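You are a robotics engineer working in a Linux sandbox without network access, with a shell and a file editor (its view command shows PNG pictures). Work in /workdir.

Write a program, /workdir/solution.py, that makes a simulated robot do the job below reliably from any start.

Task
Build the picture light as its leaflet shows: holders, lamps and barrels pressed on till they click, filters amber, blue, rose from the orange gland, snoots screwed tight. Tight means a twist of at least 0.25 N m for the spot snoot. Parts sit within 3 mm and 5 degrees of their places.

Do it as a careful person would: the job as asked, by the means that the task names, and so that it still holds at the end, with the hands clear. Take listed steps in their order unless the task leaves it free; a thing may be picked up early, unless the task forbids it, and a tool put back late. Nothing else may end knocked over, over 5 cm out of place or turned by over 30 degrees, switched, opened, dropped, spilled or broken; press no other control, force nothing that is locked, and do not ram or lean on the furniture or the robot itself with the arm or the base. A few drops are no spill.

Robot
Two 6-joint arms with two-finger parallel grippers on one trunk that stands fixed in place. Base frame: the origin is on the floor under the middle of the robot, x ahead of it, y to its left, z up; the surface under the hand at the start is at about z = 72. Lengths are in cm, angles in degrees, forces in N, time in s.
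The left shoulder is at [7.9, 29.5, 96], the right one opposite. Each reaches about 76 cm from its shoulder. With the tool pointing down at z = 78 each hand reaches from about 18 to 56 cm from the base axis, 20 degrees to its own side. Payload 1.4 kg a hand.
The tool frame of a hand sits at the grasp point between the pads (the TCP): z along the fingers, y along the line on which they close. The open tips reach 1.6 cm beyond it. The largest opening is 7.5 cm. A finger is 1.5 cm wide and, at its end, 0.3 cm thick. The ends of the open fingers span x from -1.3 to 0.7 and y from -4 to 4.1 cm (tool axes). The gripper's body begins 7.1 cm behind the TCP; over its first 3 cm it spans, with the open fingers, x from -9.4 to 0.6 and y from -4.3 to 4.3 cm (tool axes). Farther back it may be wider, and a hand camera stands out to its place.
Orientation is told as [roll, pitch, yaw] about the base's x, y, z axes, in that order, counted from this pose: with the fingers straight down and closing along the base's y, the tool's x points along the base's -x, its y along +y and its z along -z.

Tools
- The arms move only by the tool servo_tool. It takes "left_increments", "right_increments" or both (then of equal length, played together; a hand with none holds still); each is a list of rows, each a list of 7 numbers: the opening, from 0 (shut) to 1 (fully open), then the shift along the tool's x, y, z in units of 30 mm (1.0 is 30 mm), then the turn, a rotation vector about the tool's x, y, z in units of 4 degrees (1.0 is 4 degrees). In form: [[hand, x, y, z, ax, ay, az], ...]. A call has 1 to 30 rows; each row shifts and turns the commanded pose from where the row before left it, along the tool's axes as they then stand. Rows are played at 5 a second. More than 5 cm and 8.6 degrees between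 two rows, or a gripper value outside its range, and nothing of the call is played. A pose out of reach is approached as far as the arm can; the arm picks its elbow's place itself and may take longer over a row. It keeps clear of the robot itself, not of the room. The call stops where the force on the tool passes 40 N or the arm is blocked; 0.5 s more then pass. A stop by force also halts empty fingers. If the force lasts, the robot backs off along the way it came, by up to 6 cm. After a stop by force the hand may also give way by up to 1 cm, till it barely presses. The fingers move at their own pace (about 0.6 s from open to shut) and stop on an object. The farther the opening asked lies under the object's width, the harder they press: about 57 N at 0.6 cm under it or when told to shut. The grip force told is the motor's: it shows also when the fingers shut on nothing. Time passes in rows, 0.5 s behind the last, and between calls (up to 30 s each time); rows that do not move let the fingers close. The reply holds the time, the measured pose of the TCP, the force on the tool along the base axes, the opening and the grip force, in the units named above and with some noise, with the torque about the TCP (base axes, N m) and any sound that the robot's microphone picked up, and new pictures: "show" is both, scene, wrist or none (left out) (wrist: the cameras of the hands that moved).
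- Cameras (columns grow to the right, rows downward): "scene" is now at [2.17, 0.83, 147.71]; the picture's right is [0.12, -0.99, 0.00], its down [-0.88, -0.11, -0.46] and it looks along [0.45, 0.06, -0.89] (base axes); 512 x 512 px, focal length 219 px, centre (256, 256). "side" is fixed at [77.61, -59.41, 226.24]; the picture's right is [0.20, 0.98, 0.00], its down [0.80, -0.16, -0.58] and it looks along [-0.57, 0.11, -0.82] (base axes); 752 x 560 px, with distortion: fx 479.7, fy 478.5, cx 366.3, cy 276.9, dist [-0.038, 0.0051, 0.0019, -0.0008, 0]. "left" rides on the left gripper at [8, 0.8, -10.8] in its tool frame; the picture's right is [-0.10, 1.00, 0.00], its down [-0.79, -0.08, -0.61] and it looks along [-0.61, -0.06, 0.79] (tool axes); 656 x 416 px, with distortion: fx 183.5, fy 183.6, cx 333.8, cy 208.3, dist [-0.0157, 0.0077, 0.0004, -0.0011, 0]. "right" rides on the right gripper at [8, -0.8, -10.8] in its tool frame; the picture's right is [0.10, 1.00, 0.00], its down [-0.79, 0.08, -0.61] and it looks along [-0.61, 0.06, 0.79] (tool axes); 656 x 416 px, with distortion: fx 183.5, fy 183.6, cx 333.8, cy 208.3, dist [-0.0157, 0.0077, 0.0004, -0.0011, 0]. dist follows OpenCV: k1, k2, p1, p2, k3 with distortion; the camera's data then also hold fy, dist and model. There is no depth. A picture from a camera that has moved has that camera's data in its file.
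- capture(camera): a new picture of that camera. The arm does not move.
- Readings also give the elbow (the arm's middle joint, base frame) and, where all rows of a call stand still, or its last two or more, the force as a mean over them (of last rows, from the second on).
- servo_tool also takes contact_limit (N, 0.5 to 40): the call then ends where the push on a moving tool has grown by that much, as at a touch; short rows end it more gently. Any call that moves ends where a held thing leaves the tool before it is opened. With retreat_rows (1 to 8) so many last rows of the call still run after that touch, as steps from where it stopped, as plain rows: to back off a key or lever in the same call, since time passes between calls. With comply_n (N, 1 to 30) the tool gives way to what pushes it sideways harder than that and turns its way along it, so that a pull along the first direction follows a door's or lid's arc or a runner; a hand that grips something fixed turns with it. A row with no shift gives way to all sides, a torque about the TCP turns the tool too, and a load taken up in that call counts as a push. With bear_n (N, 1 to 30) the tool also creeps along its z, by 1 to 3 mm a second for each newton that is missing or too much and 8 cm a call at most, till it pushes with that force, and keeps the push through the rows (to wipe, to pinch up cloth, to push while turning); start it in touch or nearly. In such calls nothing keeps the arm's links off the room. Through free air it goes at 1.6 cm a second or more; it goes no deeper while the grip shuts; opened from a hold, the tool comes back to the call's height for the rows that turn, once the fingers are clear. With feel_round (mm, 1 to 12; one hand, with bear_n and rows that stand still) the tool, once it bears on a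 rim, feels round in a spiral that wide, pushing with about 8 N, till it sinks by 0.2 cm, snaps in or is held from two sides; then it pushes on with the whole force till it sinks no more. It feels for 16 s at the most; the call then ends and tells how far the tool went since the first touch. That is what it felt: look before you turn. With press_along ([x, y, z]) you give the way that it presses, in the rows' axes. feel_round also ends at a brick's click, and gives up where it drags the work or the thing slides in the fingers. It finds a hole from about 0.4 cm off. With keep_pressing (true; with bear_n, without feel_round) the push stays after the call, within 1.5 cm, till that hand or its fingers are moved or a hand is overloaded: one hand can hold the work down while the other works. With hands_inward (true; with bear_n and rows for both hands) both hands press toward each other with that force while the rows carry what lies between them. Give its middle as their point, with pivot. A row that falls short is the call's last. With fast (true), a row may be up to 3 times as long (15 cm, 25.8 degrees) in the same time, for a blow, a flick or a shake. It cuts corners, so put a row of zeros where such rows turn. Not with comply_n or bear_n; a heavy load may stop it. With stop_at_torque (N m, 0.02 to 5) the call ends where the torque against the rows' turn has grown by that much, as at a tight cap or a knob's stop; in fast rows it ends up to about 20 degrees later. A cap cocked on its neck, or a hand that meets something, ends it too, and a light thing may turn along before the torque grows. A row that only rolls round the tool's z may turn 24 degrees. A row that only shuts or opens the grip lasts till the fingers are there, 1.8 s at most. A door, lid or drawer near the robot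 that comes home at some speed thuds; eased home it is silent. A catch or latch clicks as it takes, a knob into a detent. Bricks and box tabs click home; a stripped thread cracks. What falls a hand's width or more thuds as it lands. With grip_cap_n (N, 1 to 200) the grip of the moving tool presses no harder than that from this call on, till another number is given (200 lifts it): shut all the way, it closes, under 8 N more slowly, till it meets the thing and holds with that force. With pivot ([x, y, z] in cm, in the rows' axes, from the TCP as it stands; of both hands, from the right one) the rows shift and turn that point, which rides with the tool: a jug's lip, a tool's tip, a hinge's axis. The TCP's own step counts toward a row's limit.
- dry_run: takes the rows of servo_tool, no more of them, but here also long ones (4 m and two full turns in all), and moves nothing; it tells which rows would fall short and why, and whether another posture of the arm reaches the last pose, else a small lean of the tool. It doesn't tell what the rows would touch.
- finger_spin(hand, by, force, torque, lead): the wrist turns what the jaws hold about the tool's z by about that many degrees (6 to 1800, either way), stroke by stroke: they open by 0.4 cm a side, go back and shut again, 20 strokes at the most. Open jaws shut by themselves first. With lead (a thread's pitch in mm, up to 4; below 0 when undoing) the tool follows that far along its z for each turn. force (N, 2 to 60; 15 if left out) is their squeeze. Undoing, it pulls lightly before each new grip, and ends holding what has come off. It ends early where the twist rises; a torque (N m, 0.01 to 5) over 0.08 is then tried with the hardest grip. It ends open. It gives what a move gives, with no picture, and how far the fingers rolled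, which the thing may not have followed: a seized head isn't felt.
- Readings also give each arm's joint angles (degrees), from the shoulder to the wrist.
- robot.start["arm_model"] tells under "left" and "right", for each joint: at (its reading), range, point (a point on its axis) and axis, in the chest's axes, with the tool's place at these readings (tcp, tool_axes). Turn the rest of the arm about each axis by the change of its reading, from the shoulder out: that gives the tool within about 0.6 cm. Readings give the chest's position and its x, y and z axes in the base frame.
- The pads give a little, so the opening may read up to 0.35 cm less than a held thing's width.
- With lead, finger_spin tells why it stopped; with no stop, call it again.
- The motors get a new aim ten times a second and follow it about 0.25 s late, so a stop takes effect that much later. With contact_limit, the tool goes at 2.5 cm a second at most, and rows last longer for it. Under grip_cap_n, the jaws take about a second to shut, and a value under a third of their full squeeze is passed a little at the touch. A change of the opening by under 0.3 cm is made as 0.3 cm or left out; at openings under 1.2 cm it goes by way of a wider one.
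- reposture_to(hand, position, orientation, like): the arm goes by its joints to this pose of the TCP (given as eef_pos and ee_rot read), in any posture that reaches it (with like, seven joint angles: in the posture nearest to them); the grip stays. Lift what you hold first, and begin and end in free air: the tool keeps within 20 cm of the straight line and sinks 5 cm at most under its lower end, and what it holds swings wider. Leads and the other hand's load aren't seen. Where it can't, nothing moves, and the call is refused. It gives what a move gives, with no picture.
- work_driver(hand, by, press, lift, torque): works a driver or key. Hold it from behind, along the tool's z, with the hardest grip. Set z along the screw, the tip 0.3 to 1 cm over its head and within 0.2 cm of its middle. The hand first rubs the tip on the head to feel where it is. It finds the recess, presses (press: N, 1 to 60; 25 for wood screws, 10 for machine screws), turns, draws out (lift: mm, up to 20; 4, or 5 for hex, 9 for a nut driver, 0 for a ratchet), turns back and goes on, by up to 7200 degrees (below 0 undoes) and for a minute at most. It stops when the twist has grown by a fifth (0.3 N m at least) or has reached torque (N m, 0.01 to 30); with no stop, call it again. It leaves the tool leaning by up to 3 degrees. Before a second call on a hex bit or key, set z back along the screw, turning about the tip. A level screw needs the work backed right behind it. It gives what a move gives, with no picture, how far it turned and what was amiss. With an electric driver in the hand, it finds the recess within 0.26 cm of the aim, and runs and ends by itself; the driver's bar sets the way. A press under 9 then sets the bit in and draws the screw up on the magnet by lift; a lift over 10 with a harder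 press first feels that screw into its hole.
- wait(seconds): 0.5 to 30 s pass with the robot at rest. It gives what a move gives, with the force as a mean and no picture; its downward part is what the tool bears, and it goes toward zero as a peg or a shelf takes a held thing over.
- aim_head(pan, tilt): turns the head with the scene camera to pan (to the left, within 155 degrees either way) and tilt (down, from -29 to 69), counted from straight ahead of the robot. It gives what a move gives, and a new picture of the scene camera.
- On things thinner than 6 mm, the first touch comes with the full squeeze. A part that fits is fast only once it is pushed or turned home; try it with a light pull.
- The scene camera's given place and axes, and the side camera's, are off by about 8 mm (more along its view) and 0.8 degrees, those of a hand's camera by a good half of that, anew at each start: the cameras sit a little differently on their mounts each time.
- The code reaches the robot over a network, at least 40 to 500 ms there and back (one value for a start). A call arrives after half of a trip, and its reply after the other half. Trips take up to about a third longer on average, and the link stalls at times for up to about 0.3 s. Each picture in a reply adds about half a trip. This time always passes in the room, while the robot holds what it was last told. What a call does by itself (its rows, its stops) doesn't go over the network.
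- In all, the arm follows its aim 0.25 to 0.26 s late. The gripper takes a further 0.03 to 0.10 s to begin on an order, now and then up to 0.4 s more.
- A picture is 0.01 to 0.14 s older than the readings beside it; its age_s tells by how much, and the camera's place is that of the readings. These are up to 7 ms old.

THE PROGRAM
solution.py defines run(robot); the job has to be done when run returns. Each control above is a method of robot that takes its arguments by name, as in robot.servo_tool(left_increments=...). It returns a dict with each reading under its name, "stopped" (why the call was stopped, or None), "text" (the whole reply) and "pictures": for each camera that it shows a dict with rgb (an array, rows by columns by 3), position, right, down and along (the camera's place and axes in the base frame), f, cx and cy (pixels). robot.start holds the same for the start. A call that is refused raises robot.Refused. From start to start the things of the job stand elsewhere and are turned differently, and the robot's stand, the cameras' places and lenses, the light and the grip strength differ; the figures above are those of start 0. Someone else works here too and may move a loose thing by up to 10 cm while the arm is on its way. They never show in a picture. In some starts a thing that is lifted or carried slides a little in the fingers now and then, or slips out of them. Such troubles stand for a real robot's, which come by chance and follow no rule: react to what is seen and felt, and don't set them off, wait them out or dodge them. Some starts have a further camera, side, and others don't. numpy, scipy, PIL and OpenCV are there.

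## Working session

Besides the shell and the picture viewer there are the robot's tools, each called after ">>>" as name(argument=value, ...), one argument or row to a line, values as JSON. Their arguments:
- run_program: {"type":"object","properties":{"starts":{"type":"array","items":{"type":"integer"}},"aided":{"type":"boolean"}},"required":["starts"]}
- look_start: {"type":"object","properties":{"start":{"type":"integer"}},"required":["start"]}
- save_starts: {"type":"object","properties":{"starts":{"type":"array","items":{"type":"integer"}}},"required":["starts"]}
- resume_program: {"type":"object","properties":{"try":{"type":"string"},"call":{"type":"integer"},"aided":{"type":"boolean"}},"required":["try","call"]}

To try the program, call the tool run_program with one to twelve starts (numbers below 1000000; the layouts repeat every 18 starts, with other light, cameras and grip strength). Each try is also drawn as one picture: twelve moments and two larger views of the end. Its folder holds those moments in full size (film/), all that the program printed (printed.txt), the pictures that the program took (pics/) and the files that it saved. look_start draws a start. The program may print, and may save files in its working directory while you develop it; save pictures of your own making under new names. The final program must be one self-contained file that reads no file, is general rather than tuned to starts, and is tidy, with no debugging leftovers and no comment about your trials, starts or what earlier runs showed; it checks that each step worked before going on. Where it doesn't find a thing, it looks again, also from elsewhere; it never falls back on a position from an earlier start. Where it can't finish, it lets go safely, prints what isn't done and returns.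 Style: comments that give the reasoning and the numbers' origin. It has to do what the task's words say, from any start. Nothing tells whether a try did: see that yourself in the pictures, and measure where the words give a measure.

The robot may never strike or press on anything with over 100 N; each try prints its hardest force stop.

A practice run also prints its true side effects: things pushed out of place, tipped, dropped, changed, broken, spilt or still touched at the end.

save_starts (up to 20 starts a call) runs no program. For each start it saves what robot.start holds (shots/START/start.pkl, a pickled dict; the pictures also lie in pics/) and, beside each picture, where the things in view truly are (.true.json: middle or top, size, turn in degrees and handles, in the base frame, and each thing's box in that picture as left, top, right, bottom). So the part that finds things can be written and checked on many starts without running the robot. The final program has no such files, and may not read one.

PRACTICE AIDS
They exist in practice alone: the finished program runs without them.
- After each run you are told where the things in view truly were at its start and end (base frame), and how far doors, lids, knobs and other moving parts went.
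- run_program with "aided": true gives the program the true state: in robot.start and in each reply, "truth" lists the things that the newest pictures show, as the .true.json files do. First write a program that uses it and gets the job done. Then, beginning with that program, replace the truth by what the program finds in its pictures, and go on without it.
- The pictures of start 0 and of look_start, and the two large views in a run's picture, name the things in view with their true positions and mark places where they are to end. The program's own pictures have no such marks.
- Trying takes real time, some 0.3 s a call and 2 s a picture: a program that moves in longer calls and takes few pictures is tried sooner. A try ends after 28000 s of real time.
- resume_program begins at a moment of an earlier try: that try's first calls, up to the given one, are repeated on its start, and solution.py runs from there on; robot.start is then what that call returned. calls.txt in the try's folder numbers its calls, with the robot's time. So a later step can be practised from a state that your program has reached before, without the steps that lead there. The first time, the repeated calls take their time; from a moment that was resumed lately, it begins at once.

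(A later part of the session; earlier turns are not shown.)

```bash
cd /workdir; cat dev/src/70_handling.py dev/src/25_shapes.py dev/src/55_bench.py
```

```text
# ---------------------------------------------------------------------------
# Taking a part and putting it down
# ---------------------------------------------------------------------------

LYING = (0.6, 0.6, 0.05, 0.3, 0.3, 8)  # how far a resting part may be off where it was seen


def stand_up(bench):
    """Set all that is built upright on the bar."""
    for slot, station in enumerate(bench.stations):
        for kind, part in station.items():
            part.frame = seat_of(bench, kind, slot)


def true_spin(view, part, others):
    """How a holder is turned about its own axis. Its round head matches at any turn, so a fit may miss that."""
    spins = [pose(rotation=turn(2, spin)) for spin in np.arange(0, 180, 7.5 if part.kind == "holder" else 180)]
    scores = [edge_match([view], part.at(part.frame @ spin), others, lattice(0.2, 0.1)).max() for spin in spins]
    return spins[np.argmax(scores) if max(scores) > scores[0] + 0.08 else 0]


def see_held(bench, view, fresh=False):
    """Measure how the held part sits in the fingers. Tells whether it shows there.

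    One picture hardly tells the distance. So a part fresh from the board is taken to be at
    the height that it had there, and later it is taken to slide only downwards.
    """
    held = view.arm.held
    held.grip = held.grip @ true_spin(view, held.at(view.tool @ held.grip), bench.scene())
    axes, fits = turn(2, heading(view.tool[:3, 1]) - 90), []
    for sunk, swung in [(0, 0), (0, 0), (0.5, 0), (1, 0), *((sunk, swung) for sunk in (0, 0.6) for swung in (-24, -12, 12, 24))]:
        # The grasp tells the part's tilt better than a picture does, so at first it is kept.
        spread = ((0.3, 0.3, 0.03) if fresh else (0.02, 0.1, 0.3)) + ((2, 2, 3) if fits else (0.2, 0.4, 1 + 2 * fresh))
        held.frame = shifted(view.tool @ pose(rotation=turn(1, swung)) @ held.grip, -sunk * Z)
        pivot = pose((held.frame @ held.hold.frame)[:3, 3], axes)
        share = fit_things([view], [held], bench.scene(), spread, (5, 4, 3, 2, 1.5), pivot)
        # Before a cluttered ground a wrong pose may fit fairly, so a slide or a swing must show clearly.
        bonus = (0.15, 0.08, -0.15 * (share < 0.8))[min(len(fits), 2)]
        fits.append((share + bonus, inverse(view.tool) @ held.frame))
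        if len(fits) > 1 and max(fit[0] for fit in fits) > 0.7:
            break
    note("held", held.kind, np.round([fit[0] for fit in fits], 2), "lean", lean_of(max(fits, key=lambda fit: fit[0])[1]).round(1), "moved", max(fits, key=lambda fit: fit[0])[1][:3, 3] - held.grip[:3, 3])
    share, grip = max(fits, key=lambda fit: fit[0])
    held.grip = grip if share > 0.35 else held.grip
    held.frame = view.tool @ held.grip
    return share > 0.35


def find_bar(bench, views, reach):
    """Fit the bar anew within this reach, with all that is built on it. Returns how well it shows."""
    bar, others = bench.bar, bench.scene(bench.bar, *bench.built)
    guesses = [bar.at(bar.frame @ pose(rotation=turn(2, yaw))) for yaw in np.arange(-3 * reach, 3.1 * reach, 1.5)]
    score, guess = best_guesses(views, guesses, others, lattice(reach, 0.1 + 0.015 * reach))[0]
    bar.frame = guess.frame
    stand_up(bench)
    fit_things(views, [bar], bench.scene(), (0.3, 0.3, 0.001, 0.001, 0.001, 1), (4, 3, 2, 1.5))
    stand_up(bench)
    return score


def fit_to_bar(bench, view):
    """Correct the view by the bar, which stands loose and may have slid. Returns the share of it that fits."""
    held = [view.arm.held] if view.arm.held else []
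    share = fit_camera(view, [bench.bar], bench.scene() + held)[0]
    if share < 0.8:
        before, camera = bench.bar.frame, view.camera
        view.place()
        find_bar(bench, [view], 1.5)
        anew = fit_camera(view, [bench.bar], bench.scene() + held)[0]
        note("bar slid?", round(share, 2), round(anew, 2), bench.bar.frame[:2, 3] - before[:2, 3], to_vector(bench.bar.frame[:3, :3] @ before[:3, :3].T))
        if anew > max(share + 0.1, 0.5):
            return anew
        bench.bar.frame = before
        stand_up(bench)
        view.place(camera)
    return share


def look_round(bench, arm, fresh=False):
    """A picture from where the arm is, by which its model and its hold are set right."""
    view = arm.view()
    if arm.held:
        see_held(bench, view, fresh)
    shares = fit_camera(view, [bench.bar, bench.board], [*bench.scene(), *filter(None, [arm.held])])
    note("round", shares)
    bench.bar_lost |= shares[0] < 0.25
    arm.trust(view)
    return view


def plug_turn(view, lamp):
    """How clearly the lamp's plug shows (0.2 to 0.7 if it does), and how far it is turned.

    The plug is a light oblong on a darker ground, at its place within the reflector's rim. The
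    reflector's highlight has far more contrast, so only the directions of the edges count.
    """
    slopes = view.slopes.mean(-1)
    directions = slopes / np.hypot(np.linalg.norm(slopes, axis=-1, keepdims=True), 0.03)
    middle = view.pixels(lamp.frame[:3, 3])
    shifts = lattice(16, 0.5)[:, None, :2]  # pixels: out here, the hands may be 1.4 cm off each other

    def match(solid, spin, polarity):
        """A score for each size and shift of the solid's outline."""
        thing = Thing("lamp", lamp.frame @ pose(rotation=turn(2, spin)), [solid])
        points, normals, _ = Edges.expected(view, thing, [], 1.5)
        pixels = view.pixels(apply(thing.frame, points))
        inwards = normals * np.sign(np.sum(normals * (pixels.mean(0) - pixels), 1))[:, None]
        found = np.array([cv2.remap(directions, np.float32(middle + size * (pixels - middle) + shifts), None, cv2.INTER_LINEAR)
                          for size in (0.92, 0.98, 1.04)])
        along = np.sum(found * inwards[:, ::-1] * [1, -1], -1)
        return np.mean(polarity(np.sum(found * inwards, -1)) - np.abs(along), -1)

    rim = match(lamp.solids[2], 0, np.abs)
    scores = np.array([np.max(match(lamp.solids[0], spin, np.positive) + 0.5 * rim) for spin in range(0, 180, 3)])
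    # The best turn must stand out from those more than 25 degrees off it.
    best, apart = scores.argmax(), wrapped(np.arange(60) - scores.argmax(), 60)
    near = np.maximum(scores - scores[best] + 0.06, 0) * (np.abs(apart) < 5)
    return scores[best] - scores[np.abs(apart) > 8].max(), 3 * (best + np.average(apart, weights=near))


def see_plug(bench, arm):
    """Hold the lamp out to the other camera, to learn how its plug is turned.

    The reflector hides the plug from above, and on the board it stands in its own shade.
    """
    lamp = arm.held
    # The plug points across to the other arm, where that can look at it within 20 degrees of its axis.
    across = turn(2, -80 * arm.outward) @ turn(1, -80) @ turn(2, np.arange(0, 360, 10))
    heights = np.array([91, 96, 101])
    choices = backward(arm.base, pose([38, 0, 0] + heights[:, None, None] * Z, across) @ inverse(lamp.grip))
    bench.clear_away(arm.other)
    roomy = (arm_room(arm, choices, arm.state.width, bench.obstacles(arm)) > 2.5) & (trunk_room(arm, choices) > 1)
    merits = np.minimum(joint_room(choices), 12) - 0.5 * heights[:, None] - 0.03 * np.abs(choices - arm.joints).max(-1) - 99 * ~roomy
    bench.move(arm, choices[np.unravel_index(merits.argmax(), merits.shape)])
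    lamp.frame = arm.tool @ lamp.grip
    for lean, yaw in ((70, 90), (60, 110), (60, 80)):
        view = bench.look_at(arm.other, lamp.frame[:3, 3], 16, lean, yaw * arm.outward)
        lead, spin = plug_turn(view, lamp) if view else (0, 0)
        note("plug", round(lead, 2), round(spin, 1), lamp.frame[:3, 3], view and angle_between(lamp.frame[:3, 3] - view.eye, lamp.frame[:3, 2]).round())
        if lead > 0.15:
            lamp.grip = lamp.grip @ pose(rotation=turn(2, spin))
            return
    raise Trouble("the lamp's plug does not show clearly")


def go_above(bench, arm, tool, height, push=2):
    """Travel to a height over the tool pose, and make sure that the robot would go on down."""
    arm.task = tool
    above = backward(arm.base, shifted(tool, height * Z))
    ready = with_elbow(arm.base, above, backward(arm.base, tool)[2])  # the elbow may then rest on the way down
    bench.travel(arm, ready if abs(np.sum((ready - above)[1:4])) < 4 and joint_room(ready) > 0 else above)
    if not arm.allows(arm.line_to(tool), push):
        raise Trouble("the robot will not take its hand there")


def reach_for(arm, tool):
    """Bring the open hand down to the tool pose, again if it stops off it."""
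    for _ in range(4):
        path = arm.line_to(shifted(tool, max(arm.tool[2, 3] - tool[2, 3] - 1.5, 2) * Z), tool)
        miss, last_step = arm.come_down(path, contact_limit=20), path[-1] - path[-2]
        note("reach", miss, "step", last_step, "lag", arm.state.lag, "lean", to_vector(arm.tool[:3, :3] @ tool[:3, :3].T))
        lags = np.clip(np.sign(last_step) * arm.state.lag, 0.6 * FRICTION, 1.3 * FRICTION)
        arm.friction += 0.5 * (np.abs(last_step) > 0.8) * (lags - arm.friction)
        if -0.33 < miss[2] < 0.13 and np.hypot(*miss[:2]) < 0.3:  # a little high, the tips miss a filter
            return
    if np.linalg.norm(miss) > 0.6:
        raise Trouble("the hand is held up on its way")


def least_likeness(part):
    """How well one picture must show a part at its known place. A lamp mirrors, and shows fainter."""
    return 0.33 if part.kind == "lamp" else 0.42


def recognise(bench, views, part, least_score):
    """Fit the part anew where it lies, give or take a centimetre. Tells whether it shows there."""
    others, seen = [Thing("desk", bench.board.frame), *bench.scene(part)], as_seen(part.kind, part.frame)
    shifts = lattice(1, 0.08)
    scores = edge_match(views, seen, others, shifts) - 0.05 * np.linalg.norm(shifts, axis=1)
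    seen.frame = shifted(seen.frame, shifts[scores.argmax()])
    round_and_upright = part.kind != "holder" and abs(part.frame[2, 2]) > 0.99
    fit_things(views, [seen], others, (*LYING[:5], 0.01 if round_and_upright else LYING[5]), (5, 4, 3, 2, 1.5))
    score = edge_match(views, seen, others, lattice(0.1 * (len(views) > 1), 0.1), apart=True)[0]
    note("seen", len(views), score.round(2), seen.frame[:3, 3] - part.frame[:3, 3], to_vector(seen.frame[:3, :3] @ part.frame[:3, :3].T))
    if score > least_score:
        part.frame = grounded(bench, part.at(seen.frame))
    return score > least_score


def look_again(bench, part, least_score):
    """Where the part did not show from above, something may have been in the way. If not, it counts as missing."""
    views = views_of(bench, part.middle, 19)
    if not views or not recognise(bench, views, part, least_score):
        bench.lose(part)
        raise Trouble(f"the {part.kind} is not where it was")


def take(bench, arm, part, hold, grip, least_score):
    """Go to the part, see that it is still there, grasp it and lift it."""
    part.hold, part.tries, arm.opening = hold, 0, pick_opening(hold)
    go_above(bench, arm, part.frame @ inverse(grip), APPROACH)
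    if not recognise(bench, [look_round(bench, arm)], part, least_score):
        look_again(bench, part, least_score)
        go_above(bench, arm, part.frame @ inverse(grip), APPROACH)
        look_round(bench, arm)
    reach_for(arm, part.frame @ inverse(grip))
    bench.lose(part)  # till it is safe in the fingers
    arm.grip(0)
    note("width", arm.state.width)
    if abs(arm.state.width - part.hold.width) > 0.45:
        raise Trouble(f"the fingers did not close on the {part.kind} as planned")
    # The fingers draw the part to their middle and square it to their faces.
    grip = inverse(arm.tool) @ part.frame
    centre = grip @ part.hold.frame
    squared = nudged(centre, np.r_[0, -centre[1, 3], 0, np.degrees(np.cross(centre[:3, 2], unit(centre[:3, 2] * [1, 0, 1])))])
    part.grip, arm.held = squared @ inverse(centre) @ grip, part
    arm.follow(arm.line_to(shifted(arm.tool, [0, 0, 4])), 1.5)
    arm.task = bench.last_place = None
    look_round(bench, arm, fresh=True)


def let_go(arm):
    """Open the fingers a little and lift them off."""
    width, arm.held = arm.state.width, None
    arm.grip(width + 1.4)
    arm.follow(arm.line_to(shifted(arm.tool, APPROACH * Z)), 1.5)
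    arm.task = None


def put_down(bench, arm, frame):
    part = arm.held
    go_above(bench, arm, frame @ inverse(part.grip), 4)
    look_round(bench, arm)
    tool = frame @ inverse(part.grip)
    with suppress(Trouble):  # a touch may end the way down
        arm.come_down(arm.line_to(shifted(tool, Z), shifted(tool, -0.25 * Z)), contact_limit=20)
    miss = (arm.tool - tool)[:3, 3]
    note("put down", miss)
    if miss[2] > 0.6 + 0.4 * part.tries:  # failed tries may have swung the part in the fingers
        raise Trouble(f"something lies under the {part.kind}")
    part.frame = shifted(frame, miss * [1, 1, 0])
    part.frame = laid_flat(bench, part)
    bench.loose.append(part)
    bench.stops_made.append(frame)
    let_go(arm)
    if not recognise(bench, [look_round(bench, arm)], part, least_likeness(part)):
        look_again(bench, part, least_likeness(part))


# All sizes were measured by fitting these models to close pictures of the parts.
TABLE_TOP, BOARD_TOP, BAR_HEIGHT, PITCH = 72.0, 73.2, 2.6, 11.0


def rack(x, width, slot_length, slot_width):
    slots = [block(slot_length, slot_width, 0.05, 2, HOLE, at=(x, y - 0.38)) for y in (-9.42, 0, 9.42)]
    return block(width, 25.8, 0, 1.12, RACK, holes=slots, at=(x, -0.38))


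def filter_shape(colour):
    return [cylinder(4.0, 0, 0.6, colour), cylinder(4.7, 0.6, 1.4, colour)]


SHAPES = {
    "board": [block(79.7, 31.75, -1.2, 0, WOOD), rack(34.5, 6.0, 4.15, 1.78), rack(-25.97, 3.92, 1.76, 1.13)],
    "desk": [block(91, 39.5, -2, -1.19, TABLE, at=(1, -1.75)), block(14, 48, -2, -1.2, MAT, at=(50.5, 2.5))],
    "feeder": [block(12, 11.8, -1.2, 6.2, MAT), block(6, 9, 6.2, 6.3, WHITE, at=(0, -3.85))],
    "stamp": [block(4.4, 5.6, -1.2, 1.2, WOOD)], "pastels": [block(4.8, 8.5, -1.2, 1, MAT, WHITE)],
    "leaflet": [Solid([(x, y + back, z) for x in (-21.25, 21.25) for y, z in ((0, -1.1), (16, 25.3)) for back in (0, 0.1)], WHITE)],
    "gland": [block(1.6, 1.3, 0.65, 1.95, GLAND, at=(-17.3, 0))],
    "bar": [block(33, 6.8, 0, BAR_HEIGHT, GREY, WHITE,
                  [block(4.08, 1.69, 1.4, 3, HOLE, at=(x, 0)) for x in (-PITCH, 0, PITCH)])],
    "holder": [block(4.0, 1.5, 0, 1.2, BLACK), block(5.2, 2.5, 1.2, 2.5, BLACK), cylinder(1.4, 2.5, 4, METAL),
               cylinder(5, 4, 5, BLACK), cylinder(4.05, 5, 5.95, WHITE, holes=[block(1.72, 1.0, 5, 7, HOLE)])],
    "lamp": [block(1.58, 1.0, 0.4, 1.0, WHITE), cylinder(2.2, 0.99, 1, DULL),
             drum([(2.2, 1), (3.15, 2.2), (3.45, 3.2), (3.45, 3.49)], METAL),
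             cylinder(3.05, 3.2, 3.5, WHITE), cylinder(0.85, 3.2, 3.51, LED),
             *(block(0.12, 0.12, 0, 0.4, METAL, at=(x, 0)) for x in (-0.265, 0.265))],
    "barrel": [cylinder(5, 0, 4.95, WHITE, holes=[cylinder(4.25, -1, 6, HOLE)])],
    "amber": filter_shape(AMBER), "blue": filter_shape(BLUE), "rose": filter_shape(ROSE),
    "snoot": [drum([(5.73, 0), (5.73, 2), (4.7, 2.4)], BLACK,
                   holes=[cylinder(4.1, -1, 5, BLACK), cylinder(5.2, -1, 1.8, BLACK)]),
              cylinder(4.7, 2.4, 3.6, BLACK, holes=[cylinder(4.1, -1, 5, BLACK)])]}
# From afar the lamp's bright rim is too thin to tell from its face, and inside the tubes it is too dark to see the floor.
FAR_SHAPES = {
    **SHAPES,
    "lamp": [SHAPES["lamp"][0], SHAPES["lamp"][4], drum([(2.2, 1), (3.15, 2.2), (3.45, 3.2), (3.45, 3.5)], METAL, WHITE)],
    "barrel": [cylinder(5, 0, 4.95, WHITE, holes=[cylinder(4.25, -1, 2.4, HOLE), cylinder(4.25, 2.5, 6, HOLE)])],
    "snoot": [drum([(5.73, 0), (5.73, 2), (4.7, 2.4)], BLACK), cylinder(4.7, 2.4, 3.6, BLACK)]}
# A lamp that lies on its face mirrors the floor all round.
FACE_DOWN = [[SHAPES["lamp"][0], cylinder(2.2, 0.99, 1, GREY), drum([(2.2, 1), (3.15, 2.2), (3.45, 3.2), (3.45, 3.5)], floor)]
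             for floor in (TABLE, WOOD)]


def as_seen(kind, frame, shapes=SHAPES):
    face_down = kind == "lamp" and frame[2, 2] < -0.9
    return Thing(kind, frame, FACE_DOWN[int(frame[2, 3] - 3.5 > BOARD_TOP - 0.6)] if face_down else shapes[kind])

# ---------------------------------------------------------------------------
# What is known of the bench, and moving among the things on it
# ---------------------------------------------------------------------------

class Bench:
    """The arms, the bar with what is built on it, and the loose parts."""

    def __init__(self, robot):
        self.arms = left, right = Arm(robot, "left"), Arm(robot, "right")
        left.other, right.other = right, left
        self.calibration = Calibration(self.arms)
        self.bar, self.board = self.calibration.bar, self.calibration.board
        self.table = Thing("table", pose(), [block(90, 200, 64, TABLE_TOP, TABLE, at=(50, 0))])
        self.stations = [{}, {}, {}]  # for each slot of the bar, its parts by kind
        self.loose = []
        self.neighbours = []  # other people's things, between which a part may have fallen
        self.around = []  # what else must not be touched
        self.bar_lost = False
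        self.last_place = None  # where a part that goes missing was last known to be
        self.stops_made = []  # the poses in which parts were put down since the last one went on

    @property
    def built(self):
        return [part for station in self.stations for part in station.values()]

    @property
    def missing(self):
        """The kinds of the parts whose places are not known, one entry for each part."""
        known = [part.kind for part in (*self.built, *self.loose, *(arm.held for arm in self.arms if arm.held))]
        return [kind for kind in KINDS for _ in range((1 if kind in FILTERS else 3) - known.count(kind))]

    def lose(self, part):
        self.loose.remove(part)
        self.last_place = part.middle

    def scene(self, *but):
        """All that the cameras are expected to see, but for the things named."""
        things = [self.table, self.board, self.bar, *self.built, *self.loose, *self.neighbours, TRUNK]
        return [thing for thing in things if not any(thing is other for other in but)]

    def obstacles(self, arm):
        return [*self.scene(), *self.around, *limbs(arm.other)]

    def move(self, arm, joints, rest=3):
        """Take the arm, with what it holds, round everything to these joints."""
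        carried = np.zeros((0, 3)) if arm.held is None else apply(arm.held.grip, arm.held.corners[::3])
        arm.follow(route(arm, joints, self.obstacles(arm), carried), 4.0 if arm.held is None else 3.0, rest)

    def travel(self, arm, joints):
        self.clear_away(arm.other)
        self.move(arm, joints)

    def clear_away(self, arm):
        """Park the arm at its own side, high enough for the other one to pass."""
        parked = np.array([25.0 * arm.outward, -22, 106, 75, 0, 0])
        if np.abs(arm.joints - parked).max() > 6:
            arm.adopt(arm.errors)
            self.move(arm, parked, rest=0)

    def look_at(self, arm, target, distance, lean, yaw):
        """A picture of the target from about the wished side, or None if there is no way to take one."""
        if not arm.other.held:
            self.clear_away(arm.other)
        arm.adopt(arm.errors)
        choices = viewpoints(arm, np.array(target, float), distance, lean, yaw)[:200]
        roomy = (arm_room(arm, choices, FULL_OPENING, self.obstacles(arm)) >= 2.5) & (trunk_room(arm, choices) > 1)
        eyes = (forward(arm.base, choices) @ arm.mount)[:, :3, 3]
        roomy &= cast(np.array(target, float), unit(eyes - target), [TRUNK])[0] > np.linalg.norm(eyes - target, axis=1)
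        for joints in choices[roomy][:4]:
            try:
                self.move(arm, joints)
                return arm.view()
            except Trouble:
                continue
        return None
```

```bash
cd /workdir; cat dev/src/82_find.py
```

```text
# ---------------------------------------------------------------------------
# Finding the parts, however they lie
# ---------------------------------------------------------------------------

# Where, within some 3 cm, the things next to the board's right end stand in its frame.
NEIGHBOURS = {"feeder": (59, 13, 0), "stamp": (54.5, -2.5, 0), "pastels": (54.5, -13.5, 0)}
# A true part's edges match by 0.55 to 0.9. A wrong guess's stay under 0.5, or under 0.6 where
# another part lies.
FOUND, SURE = 0.53, 0.62


def floor_under(bench, points):
    """The height of the table, the board or a rack at these places."""
    eye = np.array([40, 0, 5000.0])
    rays = unit(points.reshape(-1, 3) - eye)
    return (eye[2] + cast(eye, rays, [bench.table, bench.board])[0] * rays[:, 2]).reshape(points.shape[:-1])


def best_views(views, point, count):
    """The views that show this point best: near, and clear of the picture's border and the hand."""
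    def shows(view):
        corners = point + 3 * np.array([X, -X, Y, -Y, Z])
        return (view.inside(view.pixels(corners), 4).all()
                and np.isinf(cast(view.eye, unit(corners - view.eye), [view.hand])[0]).mean() > 0.7)

    return list(islice(filter(shows, sorted(views, key=lambda view: np.linalg.norm(view.eye - point))), count))


def best_guesses(views, guesses, others, shifts):
    """Each guessed thing at the shift that suits it best, with its score; the best first."""
    scored = []
    for guess in guesses:
        scores = edge_match(views, guess, others, shifts)
        scored.append((scores.max(), guess.at(shifted(guess.frame, shifts[scores.argmax()]))))
    return sorted(scored, key=lambda pair: -pair[0])


def find_neighbours(bench, views):
    for kind, place in NEIGHBOURS.items():
        guesses = [Thing(kind, bench.board.frame @ pose(place, turn(2, yaw))) for yaw in range(-9, 10, 3)]
        near, others = best_views(views, guesses[0].middle, 4), [Thing("desk", bench.board.frame), *bench.scene()]
        score, thing = best_guesses(near, guesses, others, lattice(4, 0.2))[0]
        note("neighbour", kind, round(score, 2), (inverse(bench.board.frame) @ thing.frame)[:2, 3])
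        bench.neighbours.append(thing if score > 0.3 else guesses[3])


def find_leaflet(bench, views, place):
    """The room that must be left to the leaflet that stands about here."""
    board, others = bench.board.frame, [Thing("desk", bench.board.frame), *bench.scene()]
    guesses = [Thing("leaflet", board @ place @ pose(rotation=turn(2, yaw))) for yaw in range(-6, 7)]
    shifts = np.array([[along, back, 0] for along in np.arange(-3, 3.1, 0.5) for back in np.arange(-5, 5.1, 0.15)])
    score, leaflet = best_guesses(best_views(views, (board @ place)[:3, 3], 4), guesses, others, shifts @ board[:3, :3].T)[0]
    note("leaflet", round(score, 2), (inverse(board) @ leaflet.frame)[:2, 3])
    return Thing("leaflet", leaflet.frame, LEAFLET_ROOM) if score > FOUND else unseen_leaflet(bench.board, place)


def find_gland(bench, views):
    """The slots' numbers, counted from the orange gland."""
    scores = []
    for yaw in (0, 180):
        gland = Thing("gland", bench.bar.frame @ pose(rotation=turn(2, yaw)))
        scores.append(edge_match(best_views(views, gland.middle, 8), gland, bench.scene(), lattice(0.3, 0.1)).max())
    note("gland", np.round(scores, 2))
    if max(scores) < min(scores) + 0.2:
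        raise Trouble("the orange gland does not show")
    return [0, 1, 2] if scores[0] > scores[1] else [2, 1, 0]


def novelty(view, things):
    """For every other pixel: 1 where something hides the floor, 0 where not, nan where none is expected."""
    tones = view.tones[::2, ::2]
    pixels = 2.0 * np.stack(np.meshgrid(*map(np.arange, tones.shape[1::-1])), -1).reshape(-1, 2)
    paints = cast(view.eye, view.rays(pixels), [*things, view.hand])[1].reshape(tones.shape[:2])
    result = np.full(paints.shape, np.nan, np.float32)
    for paint, likes in {WOOD: [WOOD], RACK: [RACK], TABLE: [TABLE, MAT], MAT: [TABLE, MAT]}.items():
        usual = [np.median(tones[paints == like], 0) for like in likes if np.sum(paints == like) > 100]
        if usual:
            change = tones[paints == paint] - np.array(usual)[:, None]
            light = change.mean(-1)
            # Shadows may halve the light, but they keep the hue.
            hue = np.linalg.norm(change - light[..., None], axis=-1)
            result[paints == paint] = np.clip(np.max([hue / 0.1, light / 0.2, -light / 0.35], 0).min(0) - 1, 0, 1)
    return result


def candidates(bench, views, near=None):
    """Places where the floor is hidden from all sides by something unknown, the clearest first."""
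    local = np.stack(np.meshgrid(np.arange(-47, 57, 0.5), np.arange(-24, 25, 0.5), [0], indexing="ij"), -1)[:, :, 0]
    ground = apply(bench.board.frame, local)
    ground[..., 2] = floor_under(bench, ground)
    points = np.concatenate([ground + height * Z for height in (0.8, 1.8, 3, 4.2)])
    votes, weights = np.zeros((2, *points.shape[:2]))
    things = [Thing("desk", bench.board.frame), *bench.scene(bench.table)]
    for view in views:
        pixels = view.pixels(points)
        values = cv2.remap(novelty(view, things), (pixels / 2).astype(np.float32), None, cv2.INTER_LINEAR)
        weight = (view.inside(pixels, 2) & np.isfinite(values)) * (30 / np.linalg.norm(points - view.eye, axis=-1))**2
        votes, weights = votes + weight * np.nan_to_num(values), weights + weight
    shares = np.max([cv2.GaussianBlur(layer, (0, 0), 1.8) for layer in np.split(votes / (weights + 0.2), 4)], 0)
    # A part is a blob of a few cm, where the table's edge is a line and clutter a field.
    shares -= 0.7 * np.maximum(*(cv2.morphologyEx(shares, cv2.MORPH_OPEN, np.ones(size)) for size in ((25, 1), (1, 25))))
    shares *= clearance((ground + 1.5 * Z)[..., None, :], bench.scene(bench.table, bench.board)) > 1
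    shares *= near is None or np.linalg.norm(ground[..., :2] - near[:2], axis=-1) < 15
    places = []
    while shares.max() > 0.17:
        cell = np.unravel_index(shares.argmax(), shares.shape)
        places.append(ground[cell])
        shares = shares * (np.linalg.norm(ground - ground[cell], axis=-1) > 3.5)
    return places


def attitudes(kind, toppled):
    """The poses in which a part may lie over the origin: standing, or also toppled or half off the board."""
    rests = [(tilt, roll) for tilt, roll, _ in RESTS[kind]] + {"holder": [], "lamp": [(45, 90), (90, 90), (97, 0)]}.get(kind, [(20, 0)])
    poses = []
    for tilt, roll in rests if toppled else rests[:1]:
        step = 360 if tilt % 180 == 0 and kind != "holder" else 45 if tilt == 20 else 15
        for direction in np.arange(0, 180 if tilt % 180 == 0 else 360, step):
            poses.append(pose(rotation=turn(2, direction)) @ resting(kind, tilt, roll))
    return poses


def borne(bench, part, shifts):
    """Those of the shifts at which the part could rest. A lying lamp shows so faintly that it needs this check."""
    if part.kind != "lamp" or abs(part.frame[2, 2]) > 0.9:
        return shifts
    corners = apply(part.frame, part.corners)
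    ends = np.array([min(corners[end], key=lambda corner: corner[2]) for end in (part.corners[:, 2] < 0.9, part.corners[:, 2] > 3)])
    points = ends[:, None] + shifts
    return shifts[np.all(np.abs(points[..., 2] - floor_under(bench, points)) < 0.5, 0)]


def laid_flat(bench, part):
    """The part's pose in the nearest of its ways to rest on a level floor."""
    axis, middle = part.frame[:3, 2], part.middle
    miss = min((tilt - angle_between(axis, Z) for tilt, _, _ in RESTS[part.kind]), key=abs)
    frame = pose(middle, from_vector(miss * unit(np.cross(Z, axis)))) @ pose(-middle) @ part.frame
    corners = apply(frame, part.corners)
    floors = floor_under(bench, corners[corners[:, 2] < corners[:, 2].min() + 0.3])
    return shifted(frame, (np.percentile(floors, 70) - corners[:, 2].min()) * Z)


def grounded(bench, part):
    """The pose of a round part, at the floor's own height if it rests flat. Pictures tell heights only to 2 mm."""
    flat = laid_flat(bench, part)
    rests = angle_between(flat[:3, 2], part.frame[:3, 2]) < 2 and abs(flat[2, 3] - part.frame[2, 3]) < 0.4
    return flat if rests and part.kind not in KEYED else part.frame


def tipped(bench, part, frame):
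    """The part's pose when it stands with one side on a step of the floor and the other below it."""
    points = outline(part.solids, 0.25)
    for _ in range(3):
        middle, corners = part.at(frame).middle, apply(frame, points)
        floors, levers = floor_under(bench, corners), corners[:, :2] - middle[:2]
        # The lowest place for its weight, put a little to the low side, with no corner under the floor.
        downhill = -unit((floors - floors.mean()) @ levers)
        rise, *slopes = linprog([1, *(0.8 * downhill)], -np.c_[np.ones(len(levers)), levers], corners[:, 2] - floors,
                                bounds=[(None, None), (-0.3, 0.3), (-0.3, 0.3)]).x
        frame = pose(middle + rise * Z, from_vector(np.degrees([slopes[1], -slopes[0], 0]))) @ pose(-middle) @ frame
    return frame


def settle(bench, views, part, others):
    """Fit the part to the views, by preference in a pose that the floor explains. Returns its score."""
    fit_things(views, [part], others, (0.5, 0.5, 0.3, 6, 6, 8), (4, 3, 2, 1.5))
    guesses = [part.at(laid_flat(bench, part))]
    standing = abs(guesses[0].frame[2, 2]) > 0.9
    if standing and part.kind not in KEYED:
        frame = tipped(bench, part, guesses[0].frame)
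        guesses += [part.at(frame)] * int(abs(frame[2, 2]) < 0.99)
    sharp = [fit_things(views, [guess], others, LYING[:2] + (0.1,) + LYING[3:], (4, 3, 2, 1.5)) for guess in guesses]
    if part.solids in FACE_DOWN and sharp[0] < 0.7:
        return 0  # a highlight is as bright and round, but blurred
    # A picture may be off by 2 mm. An outline tells little of a standing part's tilt.
    bonus = 0.12 if standing else 0.04
    guesses = [part, *(guess for guess in guesses if np.linalg.norm(guess.middle - part.middle) < 1)]
    scores = np.array([edge_match(views, guess, others, lattice(0.2, 0.1), apart=True)[0] for guess in guesses])
    scores[1:] += bonus
    part.frame = guesses[scores.argmax()].frame
    return scores.max() - bonus * (scores.argmax() > 0)


def right_hue(views, part):
    """Whether a filter shows its own hue rather than another's; their edges may be mistaken."""
    if part.kind not in FILTERS:
        return True
    points = part.middle + 0.7 * (apply(part.frame, part.corners) - part.middle)
    tones = np.log(np.concatenate([view.sample(view.pixels(points)) for view in views]).clip(0) + 15)
    return FILTERS[(np.median(tones, 0) - COLOURS[TINTS]).std(1).argmin()] == part.kind


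def identify(bench, views, place, toppled, hints=()):
    """The missing part that fits best near this place, and how well."""
    views, others = best_views(views, place + 2 * Z, 6), [Thing("desk", bench.board.frame), *bench.scene()]
    shifts = lattice(2.7 if toppled else 2, 0.225)
    guesses = [as_seen(kind, shifted(attitude, [*place[:2], floor]), FAR_SHAPES)
               for floor in np.unique(floor_under(bench, place + shifts).round(1))
               for kind in sorted(set(bench.missing)) for attitude in attitudes(kind, toppled)]
    searches = [(guess, borne(bench, guess, shifts)) for guess in guesses]
    best = sorted((best_guesses(views[:3], [guess], others, own)[0] for guess, own in searches if len(own)),
                  key=lambda fit: -fit[0])[:6 if toppled else 2]
    parts = [*hints, *(part for score, part in best if score > 0.3)]
    fits = [(settle(bench, views, part, others) * right_hue(views, part), part) for part in parts if len(views) > 1]
    return max((fit for fit in fits if clearance(fit[1].middle[None], bench.scene(bench.board)) > 0.8),
               key=lambda fit: fit[0], default=(0, None))


def thread_on_top(views, barrel, others):
    """By how much the barrel's top end shows its thread, a darker band 7 mm wide, more than its bottom does."""
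    outwards = turn(2, np.arange(0, 360, 10)) @ X
    # The bands' middles, each followed by plain wall next to it.
    rings = apply(barrel.frame, 2.5 * outwards + np.array([4.55, 3.8, 0.4, 1.15])[:, None, None] * Z)
    bands = [[], []]
    for view in views:
        rays, pixels = rings - view.eye, view.pixels(rings)
        hidden = cast(view.eye, unit(rays.reshape(-1, 3)), [view.hand, *others])[0].reshape(4, -1) < np.linalg.norm(rays, axis=-1)
        shown = (np.sum(unit(rays) * (outwards @ barrel.frame[:3, :3].T), -1) < -0.45) & view.inside(pixels, 2) & ~hidden
        tones = np.log(view.sample(pixels).mean(-1).clip(0) + 15)
        for band, k in zip(bands, (0, 2)):
            band.extend((tones[k + 1] - tones[k])[shown[k] & shown[k + 1]])
    top, bottom = (np.median([0, 0, 0, *band]) for band in bands)
    return top - bottom


def add_loose(bench, views, part):
    """Note a part as found. A barrel's outline is the same either way up; one that stands is taken to stand right."""
    part = Thing(part.kind, grounded(bench, Thing(part.kind, part.frame)))
    if part.kind == "barrel":
        lying = abs(part.frame[2, 2]) < 0.7
        if (thread_on_top(best_views(views, part.middle, 6), part, bench.scene()) if lying else part.frame[2, 2]) < 0:
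            part.frame = part.frame @ pose(4.95 * Z, turn(0, 180))
    bench.loose.append(part)


def fitted(bench, views):
    views = list(filter(None, views))
    for view in views:
        fit_camera(view, [bench.bar, bench.board], bench.scene())
    return views


def views_of(bench, place, distance, lean=0):
    """Pictures of the place from three sides, by the nearer free hand."""
    arm = min(bench.arms, key=lambda arm: np.linalg.norm(place - arm.base[:3, 3]) + 100 * bool(arm.held))
    out = heading(place - arm.base[:3, 3])
    return fitted(bench, (bench.look_at(arm, place, distance, lean + more, out + yaw) for more, yaw in ((0, -70), (25, 0), (0, 70))))


def find_parts(bench, views, near=None, least_score=FOUND):
    """Add to the loose parts those of the missing ones that these views lead to."""
    for place in candidates(bench, views, near):
        score, part = identify(bench, views, place, False)
        if score > SURE and angle_between(part.frame[:3, 2], Z) < 2:
            add_loose(bench, views, part)
    # What does not plainly stand upright is looked at from close by.
    places, looked = candidates(bench, views, near)[:48] if bench.missing else [], []
    for first in range(0, len(places), 6):
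        guesses = [identify(bench, views, place, True) for place in places[first:first + 6]]
        for score, guess in sorted(guesses, key=lambda fit: -fit[0]):
            if score < least_score - 0.08 or not bench.missing or clearance(guess.middle[None], bench.loose + looked) < 0.8:
                continue
            place = np.r_[guess.middle[:2], floor_under(bench, guess.middle)]
            hints = [guess.at(guess.frame)] * (guess.kind in bench.missing)
            more = views_of(bench, guess.middle, 19) + views
            close, part = identify(bench, more, place, True, hints)
            note("lying?", place, round(score, 2), guess.kind, round(close, 2), part and (part.kind, int(angle_between(part.frame[:3, 2], Z))))
            looked.append(guess)
            if close > least_score:
                add_loose(bench, more, part)


def on_socket(bench, views, kind, slot):
    """A part of this kind as it would lie on or in its socket, and how well the views show it there."""
    seat, entry, fits = seat_of(bench, kind, slot), KINDS[kind].entry, []
    upright = [[0, 0, share * entry, 0, 0, 0] for share in (0, 0.5, 1)]
    on_rim = [np.r_[0, 0, 0.7 * entry, 13 * axis] for axis in turn(2, np.arange(0, 360, 45)) @ X]
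    for steps in (upright, on_rim):
        part = best_guesses(views, [Thing(kind, nudged(seat, np.array(step))) for step in steps], bench.scene(), lattice(1, 0.1))[0][1]
        fit_things(views, [part], bench.scene(), (0.3, 0.3, 0.3, 0.6, 0.6, 3), (3, 2, 1.5))
        # The tilt shows in the outline's shape, so each picture may shift the part a little.
        sharp = [fit_things([view], [part.at(part.frame)], bench.scene(), (0.1,) * 6, (3, 2, 1.5)) for view in views]
        fits.append((np.mean(sharp), part))
    note("socket fits", [(round(score, 2), round(angle_between(part.frame[:3, 2], Z), 1), round(part.frame[2, 3] - seat[2, 3], 2)) for score, part in fits])
    part = max(fits, key=lambda fit: fit[0])[1]
    return edge_match(views, part, bench.scene(), lattice(0.1, 0.1), apart=True)[0], part


def find_bar_again(bench):
    """Look for a bar that has been moved by up to 10 cm."""
    views, before = views_of(bench, bench.bar.middle, 30), bench.bar.frame
    score = find_bar(bench, views, 10.5) if views else 0
    note("bar again", round(score, 2), bench.bar.frame[:2, 3] - before[:2, 3])
    if score < 0.35:
        bench.bar.frame = before
        stand_up(bench)
        raise Trouble("the bar was not found again")
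    bench.bar_lost = False


def find_again(bench, kind, slots, failures):
    """Look for a missing part: first round its last known place, then everywhere.

    After each failure it looks from another side, and goes by a fainter likeness.
    """
    count, near, least_score = bench.missing.count(kind), bench.last_place, FOUND - 0.025 * min(failures, 4)
    if near is not None:
        views = views_of(bench, np.r_[near[:2], BOARD_TOP + 3], 27)
        for slot in slots:
            score, part = on_socket(bench, views, kind, slot)
            note("on socket?", slot, round(score, 2))
            if score > SURE and kind in bench.missing:
                bench.loose.append(part)
        find_parts(bench, views, near, least_score)
    if bench.missing.count(kind) == count:
        if failures:  # it may have been taken for another toppled part
            bench.loose = [part for part in bench.loose if part.frame[2, 2] > 0.9]
        find_parts(bench, fitted(bench, overview(bench, (0, 40, -40)[failures % 3])), None, least_score)
```

```bash
cd /workdir; cat dev/src/60_plan.py
```

```text
# ---------------------------------------------------------------------------
# Planning: which hand takes a part how, and whether it must be put down on the way
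# ---------------------------------------------------------------------------

# A way to hold a part: the fingers close across the z axis of `frame`, from one of the
# azimuths round it. The frame's origin lies `depth` down the pads, which read `width`.
Hold = namedtuple("Hold", "frame depth width azimuths", defaults=[np.arange(0, 360, 10)])
# hold: the one with which the part is mounted
# socket, seat: the part that takes it, and its own underside's height in that part's frame
# entry: how far above its seat its end meets the socket's rim
# tilt:  degrees that its top leans away from the arm as it enters. With one edge low it
#        finds the rim from twice as far off; a peg and a ring need opposite edges low.
# leans: the hand's least and greatest lean at the seat, from the part's axis. Between them
#        the camera sees the socket past the part.
Kind = namedtuple("Kind", "hold socket seat entry tilt leans")
FILTER = Kind(Hold(pose(1.3 * Z), 1.15, 4.6), "barrel", 4.35, 0.6, 0, (0, 35))
KINDS = {"holder": Kind(Hold(pose(4.5 * Z), 0.6, 4.9), "bar", 1.45, 1.15, -4, (0, 50)),
         "lamp": Kind(Hold(pose(3.25 * Z), 0.4, 3.38), "holder", 5.05, 0.5, -3, (-20, 45)),
         "barrel": Kind(Hold(pose(3.6 * Z), 0.4, 4.88), "holder", 5.0, 0.95, 5, (10, 50)),
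         "amber": FILTER, "blue": FILTER, "rose": FILTER,
         "snoot": Kind(Hold(pose(1.4 * Z), 0.6, 5.58), "barrel", 4.2, 0.75, 6.5, (10, 45))}
# To draw a holder out of a corner: across its foot either way, or from end to end.
# To get a lamp off its face: with the fingertips, further down its reflector.
SPARE_HOLDS = {"holder": [Hold(pose(1.85 * Z), 0.8, 5.1, (90, 270)), Hold(pose(1.85 * Z), 0.8, 2.4, (0, 180)),
                          Hold(pose(2.975 * Z, turn(0, 90)), 0.4, 5.85, (0, 180))],
               "lamp": [Hold(pose(2.7 * Z), 1.35, 3.25)]}
KEYED = ("holder", "lamp")  # their plugs are oblong, and go in either way round
CLICKING = ("holder", "lamp", "barrel")
FILTERS = ("amber", "blue", "rose")  # in their order from the gland
# The ways in which a part rests: tilt of its axis, turn about that axis, and the risk
# (as a cost) that it falls over or rolls when it is put down so.
RESTS = {"holder": [(0, 0, 3), (68, 90, 0), (92, 0, 0.5), (180, 0, np.inf)],
         "lamp": [(0, 0, np.inf), (68, 90, 1), (180, 0, np.inf)],
         "barrel": [(0, 0, 0), (90, 0, 3), (180, 0, 1)], "snoot": [(0, 0, 0), (90, 0, 4), (180, 0, 1)],
         **{colour: [(0, 0, 0), (90, 0, 6), (180, 0, 1)] for colour in FILTERS}}
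TOPPLING = {"lamp": [(112, 90, 6)]}  # set down so, a lamp falls onto its side
HARDEST = 37  # N: the hardest steady push, since the robot stops at 40
APPROACH = 6.0  # cm that the hand comes straight down
# The cost of one more grasp, and of standing a lamp on a holder for it, against that of a cramped grasp.
PUTTING_DOWN, STANDING_BY = 2.5, 10
# A round part that lies tipped turns by some degrees as the fingers close, which a picture hardly shows.
UNSURE_GRIP = 8


def resting(kind, tilt, roll):
    """The part's pose when it rests on the plane z = 0 with its middle over the origin."""
    part = Thing(kind, pose(rotation=turn(1, tilt) @ turn(2, roll)))
    return shifted(part.frame, -np.r_[part.middle[:2], apply(part.frame, part.corners)[:, 2].min()])


def grip_at(hold, lean, azimuth):
    """The part's pose in the tool frame (or a stack of them) when it is held so."""
    axes = turn(2, azimuth) @ turn(1, -lean) @ FINGERS_DOWN
    return inverse(hold.frame @ pose(-axes @ [-0.3, 0, hold.depth], axes))  # the pads' middle is at x = -0.3


def grips_of(kind, hold):
    azimuth, lean = (grid.ravel() for grid in np.meshgrid(hold.azimuths, np.arange(-175, 180, 10)))
    grips = grip_at(hold, lean, azimuth)
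    # No wider piece of the part, such as a holder's foot, may come between the fingers.
    hand = Thing("hand", pose(), hand_solids(hold.width + 0.3))
    return grips[clearance(apply(grips, outline(SHAPES[kind], 1.2) if kind == "holder" else Thing(kind, pose()).corners), [hand]) > 0]


def lean_of(grips):
    """The hand's lean from the part's axis, positive where it lowers the camera."""
    return np.degrees(np.arctan2(-grips[..., 0, 2], -grips[..., 2, 2]))


def cramp(bench, arm, tools, opening, but, push=0.0):
    """How risky it is to work at these tool poses, coming from above (inf: impossible)."""
    costs = np.full(len(tools), np.inf)
    live = np.flatnonzero(tools[:, 2, 2] < -0.45)  # leaning further, the hand's body meets the board
    poses = np.stack([shifted(tools[live], up * Z) for up in (0, 1.5, APPROACH + 1)], 1)
    joints = backward(arm.base, poses)
    # To push, the soft joints are aimed some centimetres lower, and that aim must be allowed too.
    aims = np.concatenate([joints, joints[:, :1] + arm.lead(joints[:, :1], poses[:, :1, :3, 3], -(push + 2) * Z)], 1)
    reach, trunk = (joint_room(aims) + [0, 0, 0, 3]).min(1), trunk_room(arm, aims).min(1)
    kept = (reach > 0) & (trunk > 0.5)
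    live, poses, joints, reach, trunk = (values[kept] for values in (live, poses, joints, reach, trunk))
    if not len(live):
        return costs
    floors = [bench.table, bench.board]
    others = [*bench.scene(*but, *floors), *bench.around]
    fingers = apply(poses, finger_points(opening))
    # The fingers come to within 2 mm of where they are sent; the body's model is rougher.
    room = np.minimum(clearance(fingers, others).min(1),
                      clearance(apply(poses, BODY_POINTS), floors + others).min(1) - 0.3)
    floor = clearance(fingers[:, 0], floors)
    tilt = angle_between(poses[:, 0, :3, 2], -Z)
    cost = (4 * np.exp(-room / 0.5) + 0.7 * np.exp(-floor / 0.3) + 2 * np.exp(-reach / 5) + 4 * np.exp(-trunk)
            + (tilt / 60)**2 + (joints[:, 0, 4] / 60)**2 + (joints[:, 0, 5] / 200)**2)
    cost += 50 * np.maximum(-floor, 0)  # as a last resort, the floor may hold the fingertips up a little
    for step in (inverse(failed) @ poses[:, 0] for failed in arm.failed):
        cost += 4 * np.exp(-np.sum(step[:, :3, 3]**2, 1) / 9 - (3 - np.trace(step[:, :3, :3], axis1=1, axis2=2)) / 0.2)
    costs[live] = np.where((room > 0.15) & (floor > -0.25), cost, np.inf)
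    return costs


def pick_opening(hold):
    return min(hold.width + 2.2, FULL_OPENING)


def seat_of(bench, kind, slot):
    """Where the part belongs: upright in its socket as that now stands."""
    socket = bench.bar.frame @ pose([(slot - 1) * PITCH, 0, 0]) if kind == "holder" else \
        bench.stations[slot][KINDS[kind].socket].frame
    place = socket[:3, 3] + socket[:3, 2] * KINDS[kind].seat
    return pose(place, turn(2, heading(socket[:3, 0])))


def tilted(arm, kind, frame):
    """The frame with the tilt that this kind of part has as it enters."""
    across = unit(np.cross(Z, frame[:3, 3] - arm.base[:3, 3]))
    return nudged(frame, np.r_[0, 0, 0, KINDS[kind].tilt * across])


def seat_costs(bench, arm, kind, slot, grips, keyed=True):
    """For each grip, the cost of mounting the part with it, and the part's turn that gives it."""
    least, most = KINDS[kind].leans
    lean = lean_of(grips)
    excess = np.abs(lean - np.clip(lean, least, most))
    usable = np.flatnonzero(excess < 9)
    keyed = keyed and kind in KEYED
    turns = np.arange(0, 360, 180 if keyed else 10)
    seats = seat_of(bench, kind, slot) @ pose(rotation=turn(2, turns))
    entries = np.array([tilted(arm, kind, shifted(seat, [0, 0, KINDS[kind].entry])) for seat in seats])
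    own, costs = bench.stations[slot].values(), np.full((len(grips), len(turns)), np.inf)
    # A round part's grips differ only in their lean, so one of each is worked out.
    _, first, same = np.unique((np.arange(len(grips)) if keyed else lean)[usable].round(1),
                               return_index=True, return_inverse=True)
    if len(usable):
        tools = [(frames @ inverse(grips[usable[first]])[:, None]).reshape(-1, 4, 4) for frames in (seats, entries)]
        worst = np.maximum(*(cramp(bench, arm, poses, KINDS[kind].hold.width + 1.4, own, push)
                             for poses, push in zip(tools, (HARDEST * (kind in CLICKING), 8))))
        costs[usable] = worst.reshape(len(first), -1)[same]
    # The lower the camera, the less it tells of how far off the socket is.
    costs += ((np.maximum(lean - 25, 0) / 14)**2 + (excess / 4)**2)[:, None]
    return costs.min(1), turns[costs.argmin(1)]


def free_spots(bench, but, count=10):
    """Places on the bare board with the most room round them, some way apart."""
    local = np.stack(np.meshgrid(np.arange(-36, 29, 1.5), np.arange(-11, 11.1, 1.5), [0.5]), -1).reshape(-1, 3)
    spots = apply(bench.board.frame, local)
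    racks = Thing("racks", bench.board.frame, bench.board.solids[1:])
    room = clearance(spots[:, None], [racks, *bench.scene(*but, bench.table, bench.board)], enough=7)
    room -= 0.01 * np.hypot(spots[:, 0] - 36, spots[:, 1] / 2)  # rather where both hands work at ease
    along, behind, _ = apply(inverse(bench.bar.frame), spots).T
    room[(np.abs(along) < 21) & (behind > 0)] = 0  # the light will grow in front of these
    chosen = []
    while len(chosen) < count and (room.max() > 3.4 or not chosen):
        chosen.append(spots[room.argmax()] - 0.5 * Z)
        room[np.linalg.norm(spots - chosen[-1], axis=1) < 5] = 0
    return chosen


def handling(bench, part, frames, grips, hold, slant=0.4):
    """The cost of taking or leaving the part at these poses: by pose, arm and grip."""
    tools = frames[:, None] @ inverse(grips)
    # Unless the fingers close about level, the upper one comes down on the part.
    slants = np.abs(tools[..., 2, 1])
    level = slants < slant
    costs = np.full((len(frames), 2, len(grips)), np.inf)
    for k, arm in enumerate(bench.arms):
        costs[:, k][level] = cramp(bench, arm, tools[level], pick_opening(hold), [part]) + (slants[level] / 0.25)**2
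    return costs


class Plan:
    """The cost still to come of holding a part with each arm and grip, on its way to a slot.

    With no slot, the part is only to get to an open place.
    """

    def __init__(self, bench, part, slot):
        self.bench, self.part, self.slot, self.hold = bench, part, slot, KINDS[part.kind].hold
        self.grips = grips_of(part.kind, self.hold)
        self.costs = np.full((2, len(self.grips)), np.inf) if slot is None else \
            np.array([seat_costs(bench, arm, part.kind, slot, self.grips)[0] for arm in bench.arms])
        leans = lean_of(self.grips).round()
        self.alike = leans == np.unique(leans)[:, None]
        if part.kind == "lamp" and part.middle[2] < BOARD_TOP + 5:
            # On the floor, the turn of its plug is not known; an unlucky one means standing it on a holder.
            self.pool(self.costs, lambda costs: np.minimum(costs, costs.min(1, keepdims=True) + STANDING_BY).mean(1))
        self.stops, self.onward, self.by_stop = np.zeros((0, 4, 4)), np.zeros(0), np.inf
        self.doubt = UNSURE_GRIP * (part.kind not in KEYED and 0.7 < abs(part.frame[2, 2]) < 0.985)
        # What is round rests at any turn about its axis, and so does a lamp on its side.
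        self.spins = pose(rotation=turn(2, np.arange(0, 360, 180 if part.kind == "holder" else 10)))

    def pool(self, costs, summary):
        """Give the grips that differ only by a turn of the part one cost."""
        for same in self.alike:
            costs[:, same] = summary(costs[:, same])[:, None]

    def allow_stops(self):
        """Add the ways by which the part is put down and taken anew, up to three times."""
        kind, spots, frames, risks = self.part.kind, free_spots(self.bench, [self.part]), [], []
        for tilt, roll, risk in RESTS[kind] + TOPPLING.get(kind, []):
            headings = [0] if kind not in KEYED and tilt in (0, 180) else np.arange(0, 360 if tilt else 180, 22.5)
            rests = pose(rotation=turn(2, np.array(headings))) @ resting(kind, tilt, roll)
            if risk < np.inf:
                frames += [shifted(rests, spot) for spot in spots]
                risks += [risk] * (len(rests) * len(spots))
        self.stops = np.concatenate(frames)
        for made in self.bench.stops_made:  # these have not led on, and going round in circles must end
            risks = risks + 1.5 * (np.linalg.norm((self.stops - made)[:, :3, 2:] * [8, 1], axis=(1, 2)) < 3)
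        moves = np.concatenate([handling(self.bench, self.part, some, self.grips, self.hold, 0.05) for some in frames])
        for _ in range(3):
            later = moves + (0 if self.slot is None else self.costs)
            self.onward = later.min((1, 2)) + risks + PUTTING_DOWN
            self.by_stop = (moves + self.onward[:, None, None]).min(0)
            if kind != "holder":
                self.pool(self.by_stop, lambda costs: costs.min(1))
            self.costs = np.minimum(self.costs, self.by_stop)

    def leaving(self, grip, hold, drop=0.0):
        """The cost of leaving the part with this grip: by stop, arm and turn of the part."""
        return handling(self.bench, self.part, shifted(self.stops, drop * Z), grip @ self.spins, hold)

    def first_grasp(self, awkward=False):
        """The whole cost, and the arm, hold and grip with which to take the part where it lies."""
        kind, options = self.part.kind, []
        awkward |= kind == "holder" or self.part.frame[2, 2] < -0.9
        spares = SPARE_HOLDS.get(kind, []) if len(self.stops) and awkward else []
        for hold in [self.hold, *spares]:
            grips = self.grips if hold is self.hold else grips_of(kind, hold)
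            picks = handling(self.bench, self.part, self.part.frame[None], grips, hold)[0]
            costs = picks + (np.minimum(self.costs + self.doubt, self.by_stop) if hold is self.hold else np.inf)
            if spares:
                # These grips have not been weighed for the stops yet. A lamp's differ only in their lean.
                groups = np.arange(len(grips)) if kind == "holder" else lean_of(grips).round()
                usable = np.argsort(picks.min(0))[:np.isfinite(picks.min(0)).sum()]
                for group in list(dict.fromkeys(groups[usable]))[:30]:
                    same = groups == group
                    onward = self.leaving(grips[same][0], hold) + self.onward[:, None, None]
                    costs[:, same] = np.minimum(costs[:, same], picks[:, same] + onward.min((0, 2))[:, None] + 1)
            side, k = np.unravel_index(costs.argmin(), costs.shape)
            options.append((costs.min(), self.bench.arms[side], hold, grips[k]))
        best = min(options, key=lambda option: option[0])
        return best if awkward or best[0] < 25 else self.first_grasp(True)

    def best_stop(self, arm):
        """The cost and the pose of the best place for the arm to put the part down, as it now holds it."""
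        if not len(self.stops):
            self.allow_stops()
        options = []
        for drop in (0, 0.6):  # where the fingertips would meet the board first, the part falls the last millimetres
            totals = self.leaving(self.part.grip, self.part.hold, drop)[:, self.bench.arms.index(arm)]
            totals += np.minimum(self.onward, 99)[:, None] + 6 * drop
            stop, k = np.unravel_index(totals.argmin(), totals.shape)
            options.append((totals.min(), shifted(self.stops[stop], drop * Z) @ inverse(self.spins[k])))
        return min(options, key=lambda option: option[0])


def any_stop(bench, arm):
    """A pose in which the held part just touches the bare board, whether it will stay so or topple."""
    part, tools = arm.held, []
    points = np.concatenate([apply(part.grip, part.corners), finger_points(FULL_OPENING) + 0.2 * Z])
    for spot in free_spots(bench, []):
        for lean, yaw in product((0, 20, 40), range(-120, 121, 30)):
            tool = leaning(arm, spot, lean, yaw)
            tools.append(shifted(tool, (spot[2] - apply(tool, points)[:, 2].min() + 0.05) * Z))
    return tools[cramp(bench, arm, np.array(tools), pick_opening(part.hold), []).argmin()] @ part.grip
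```

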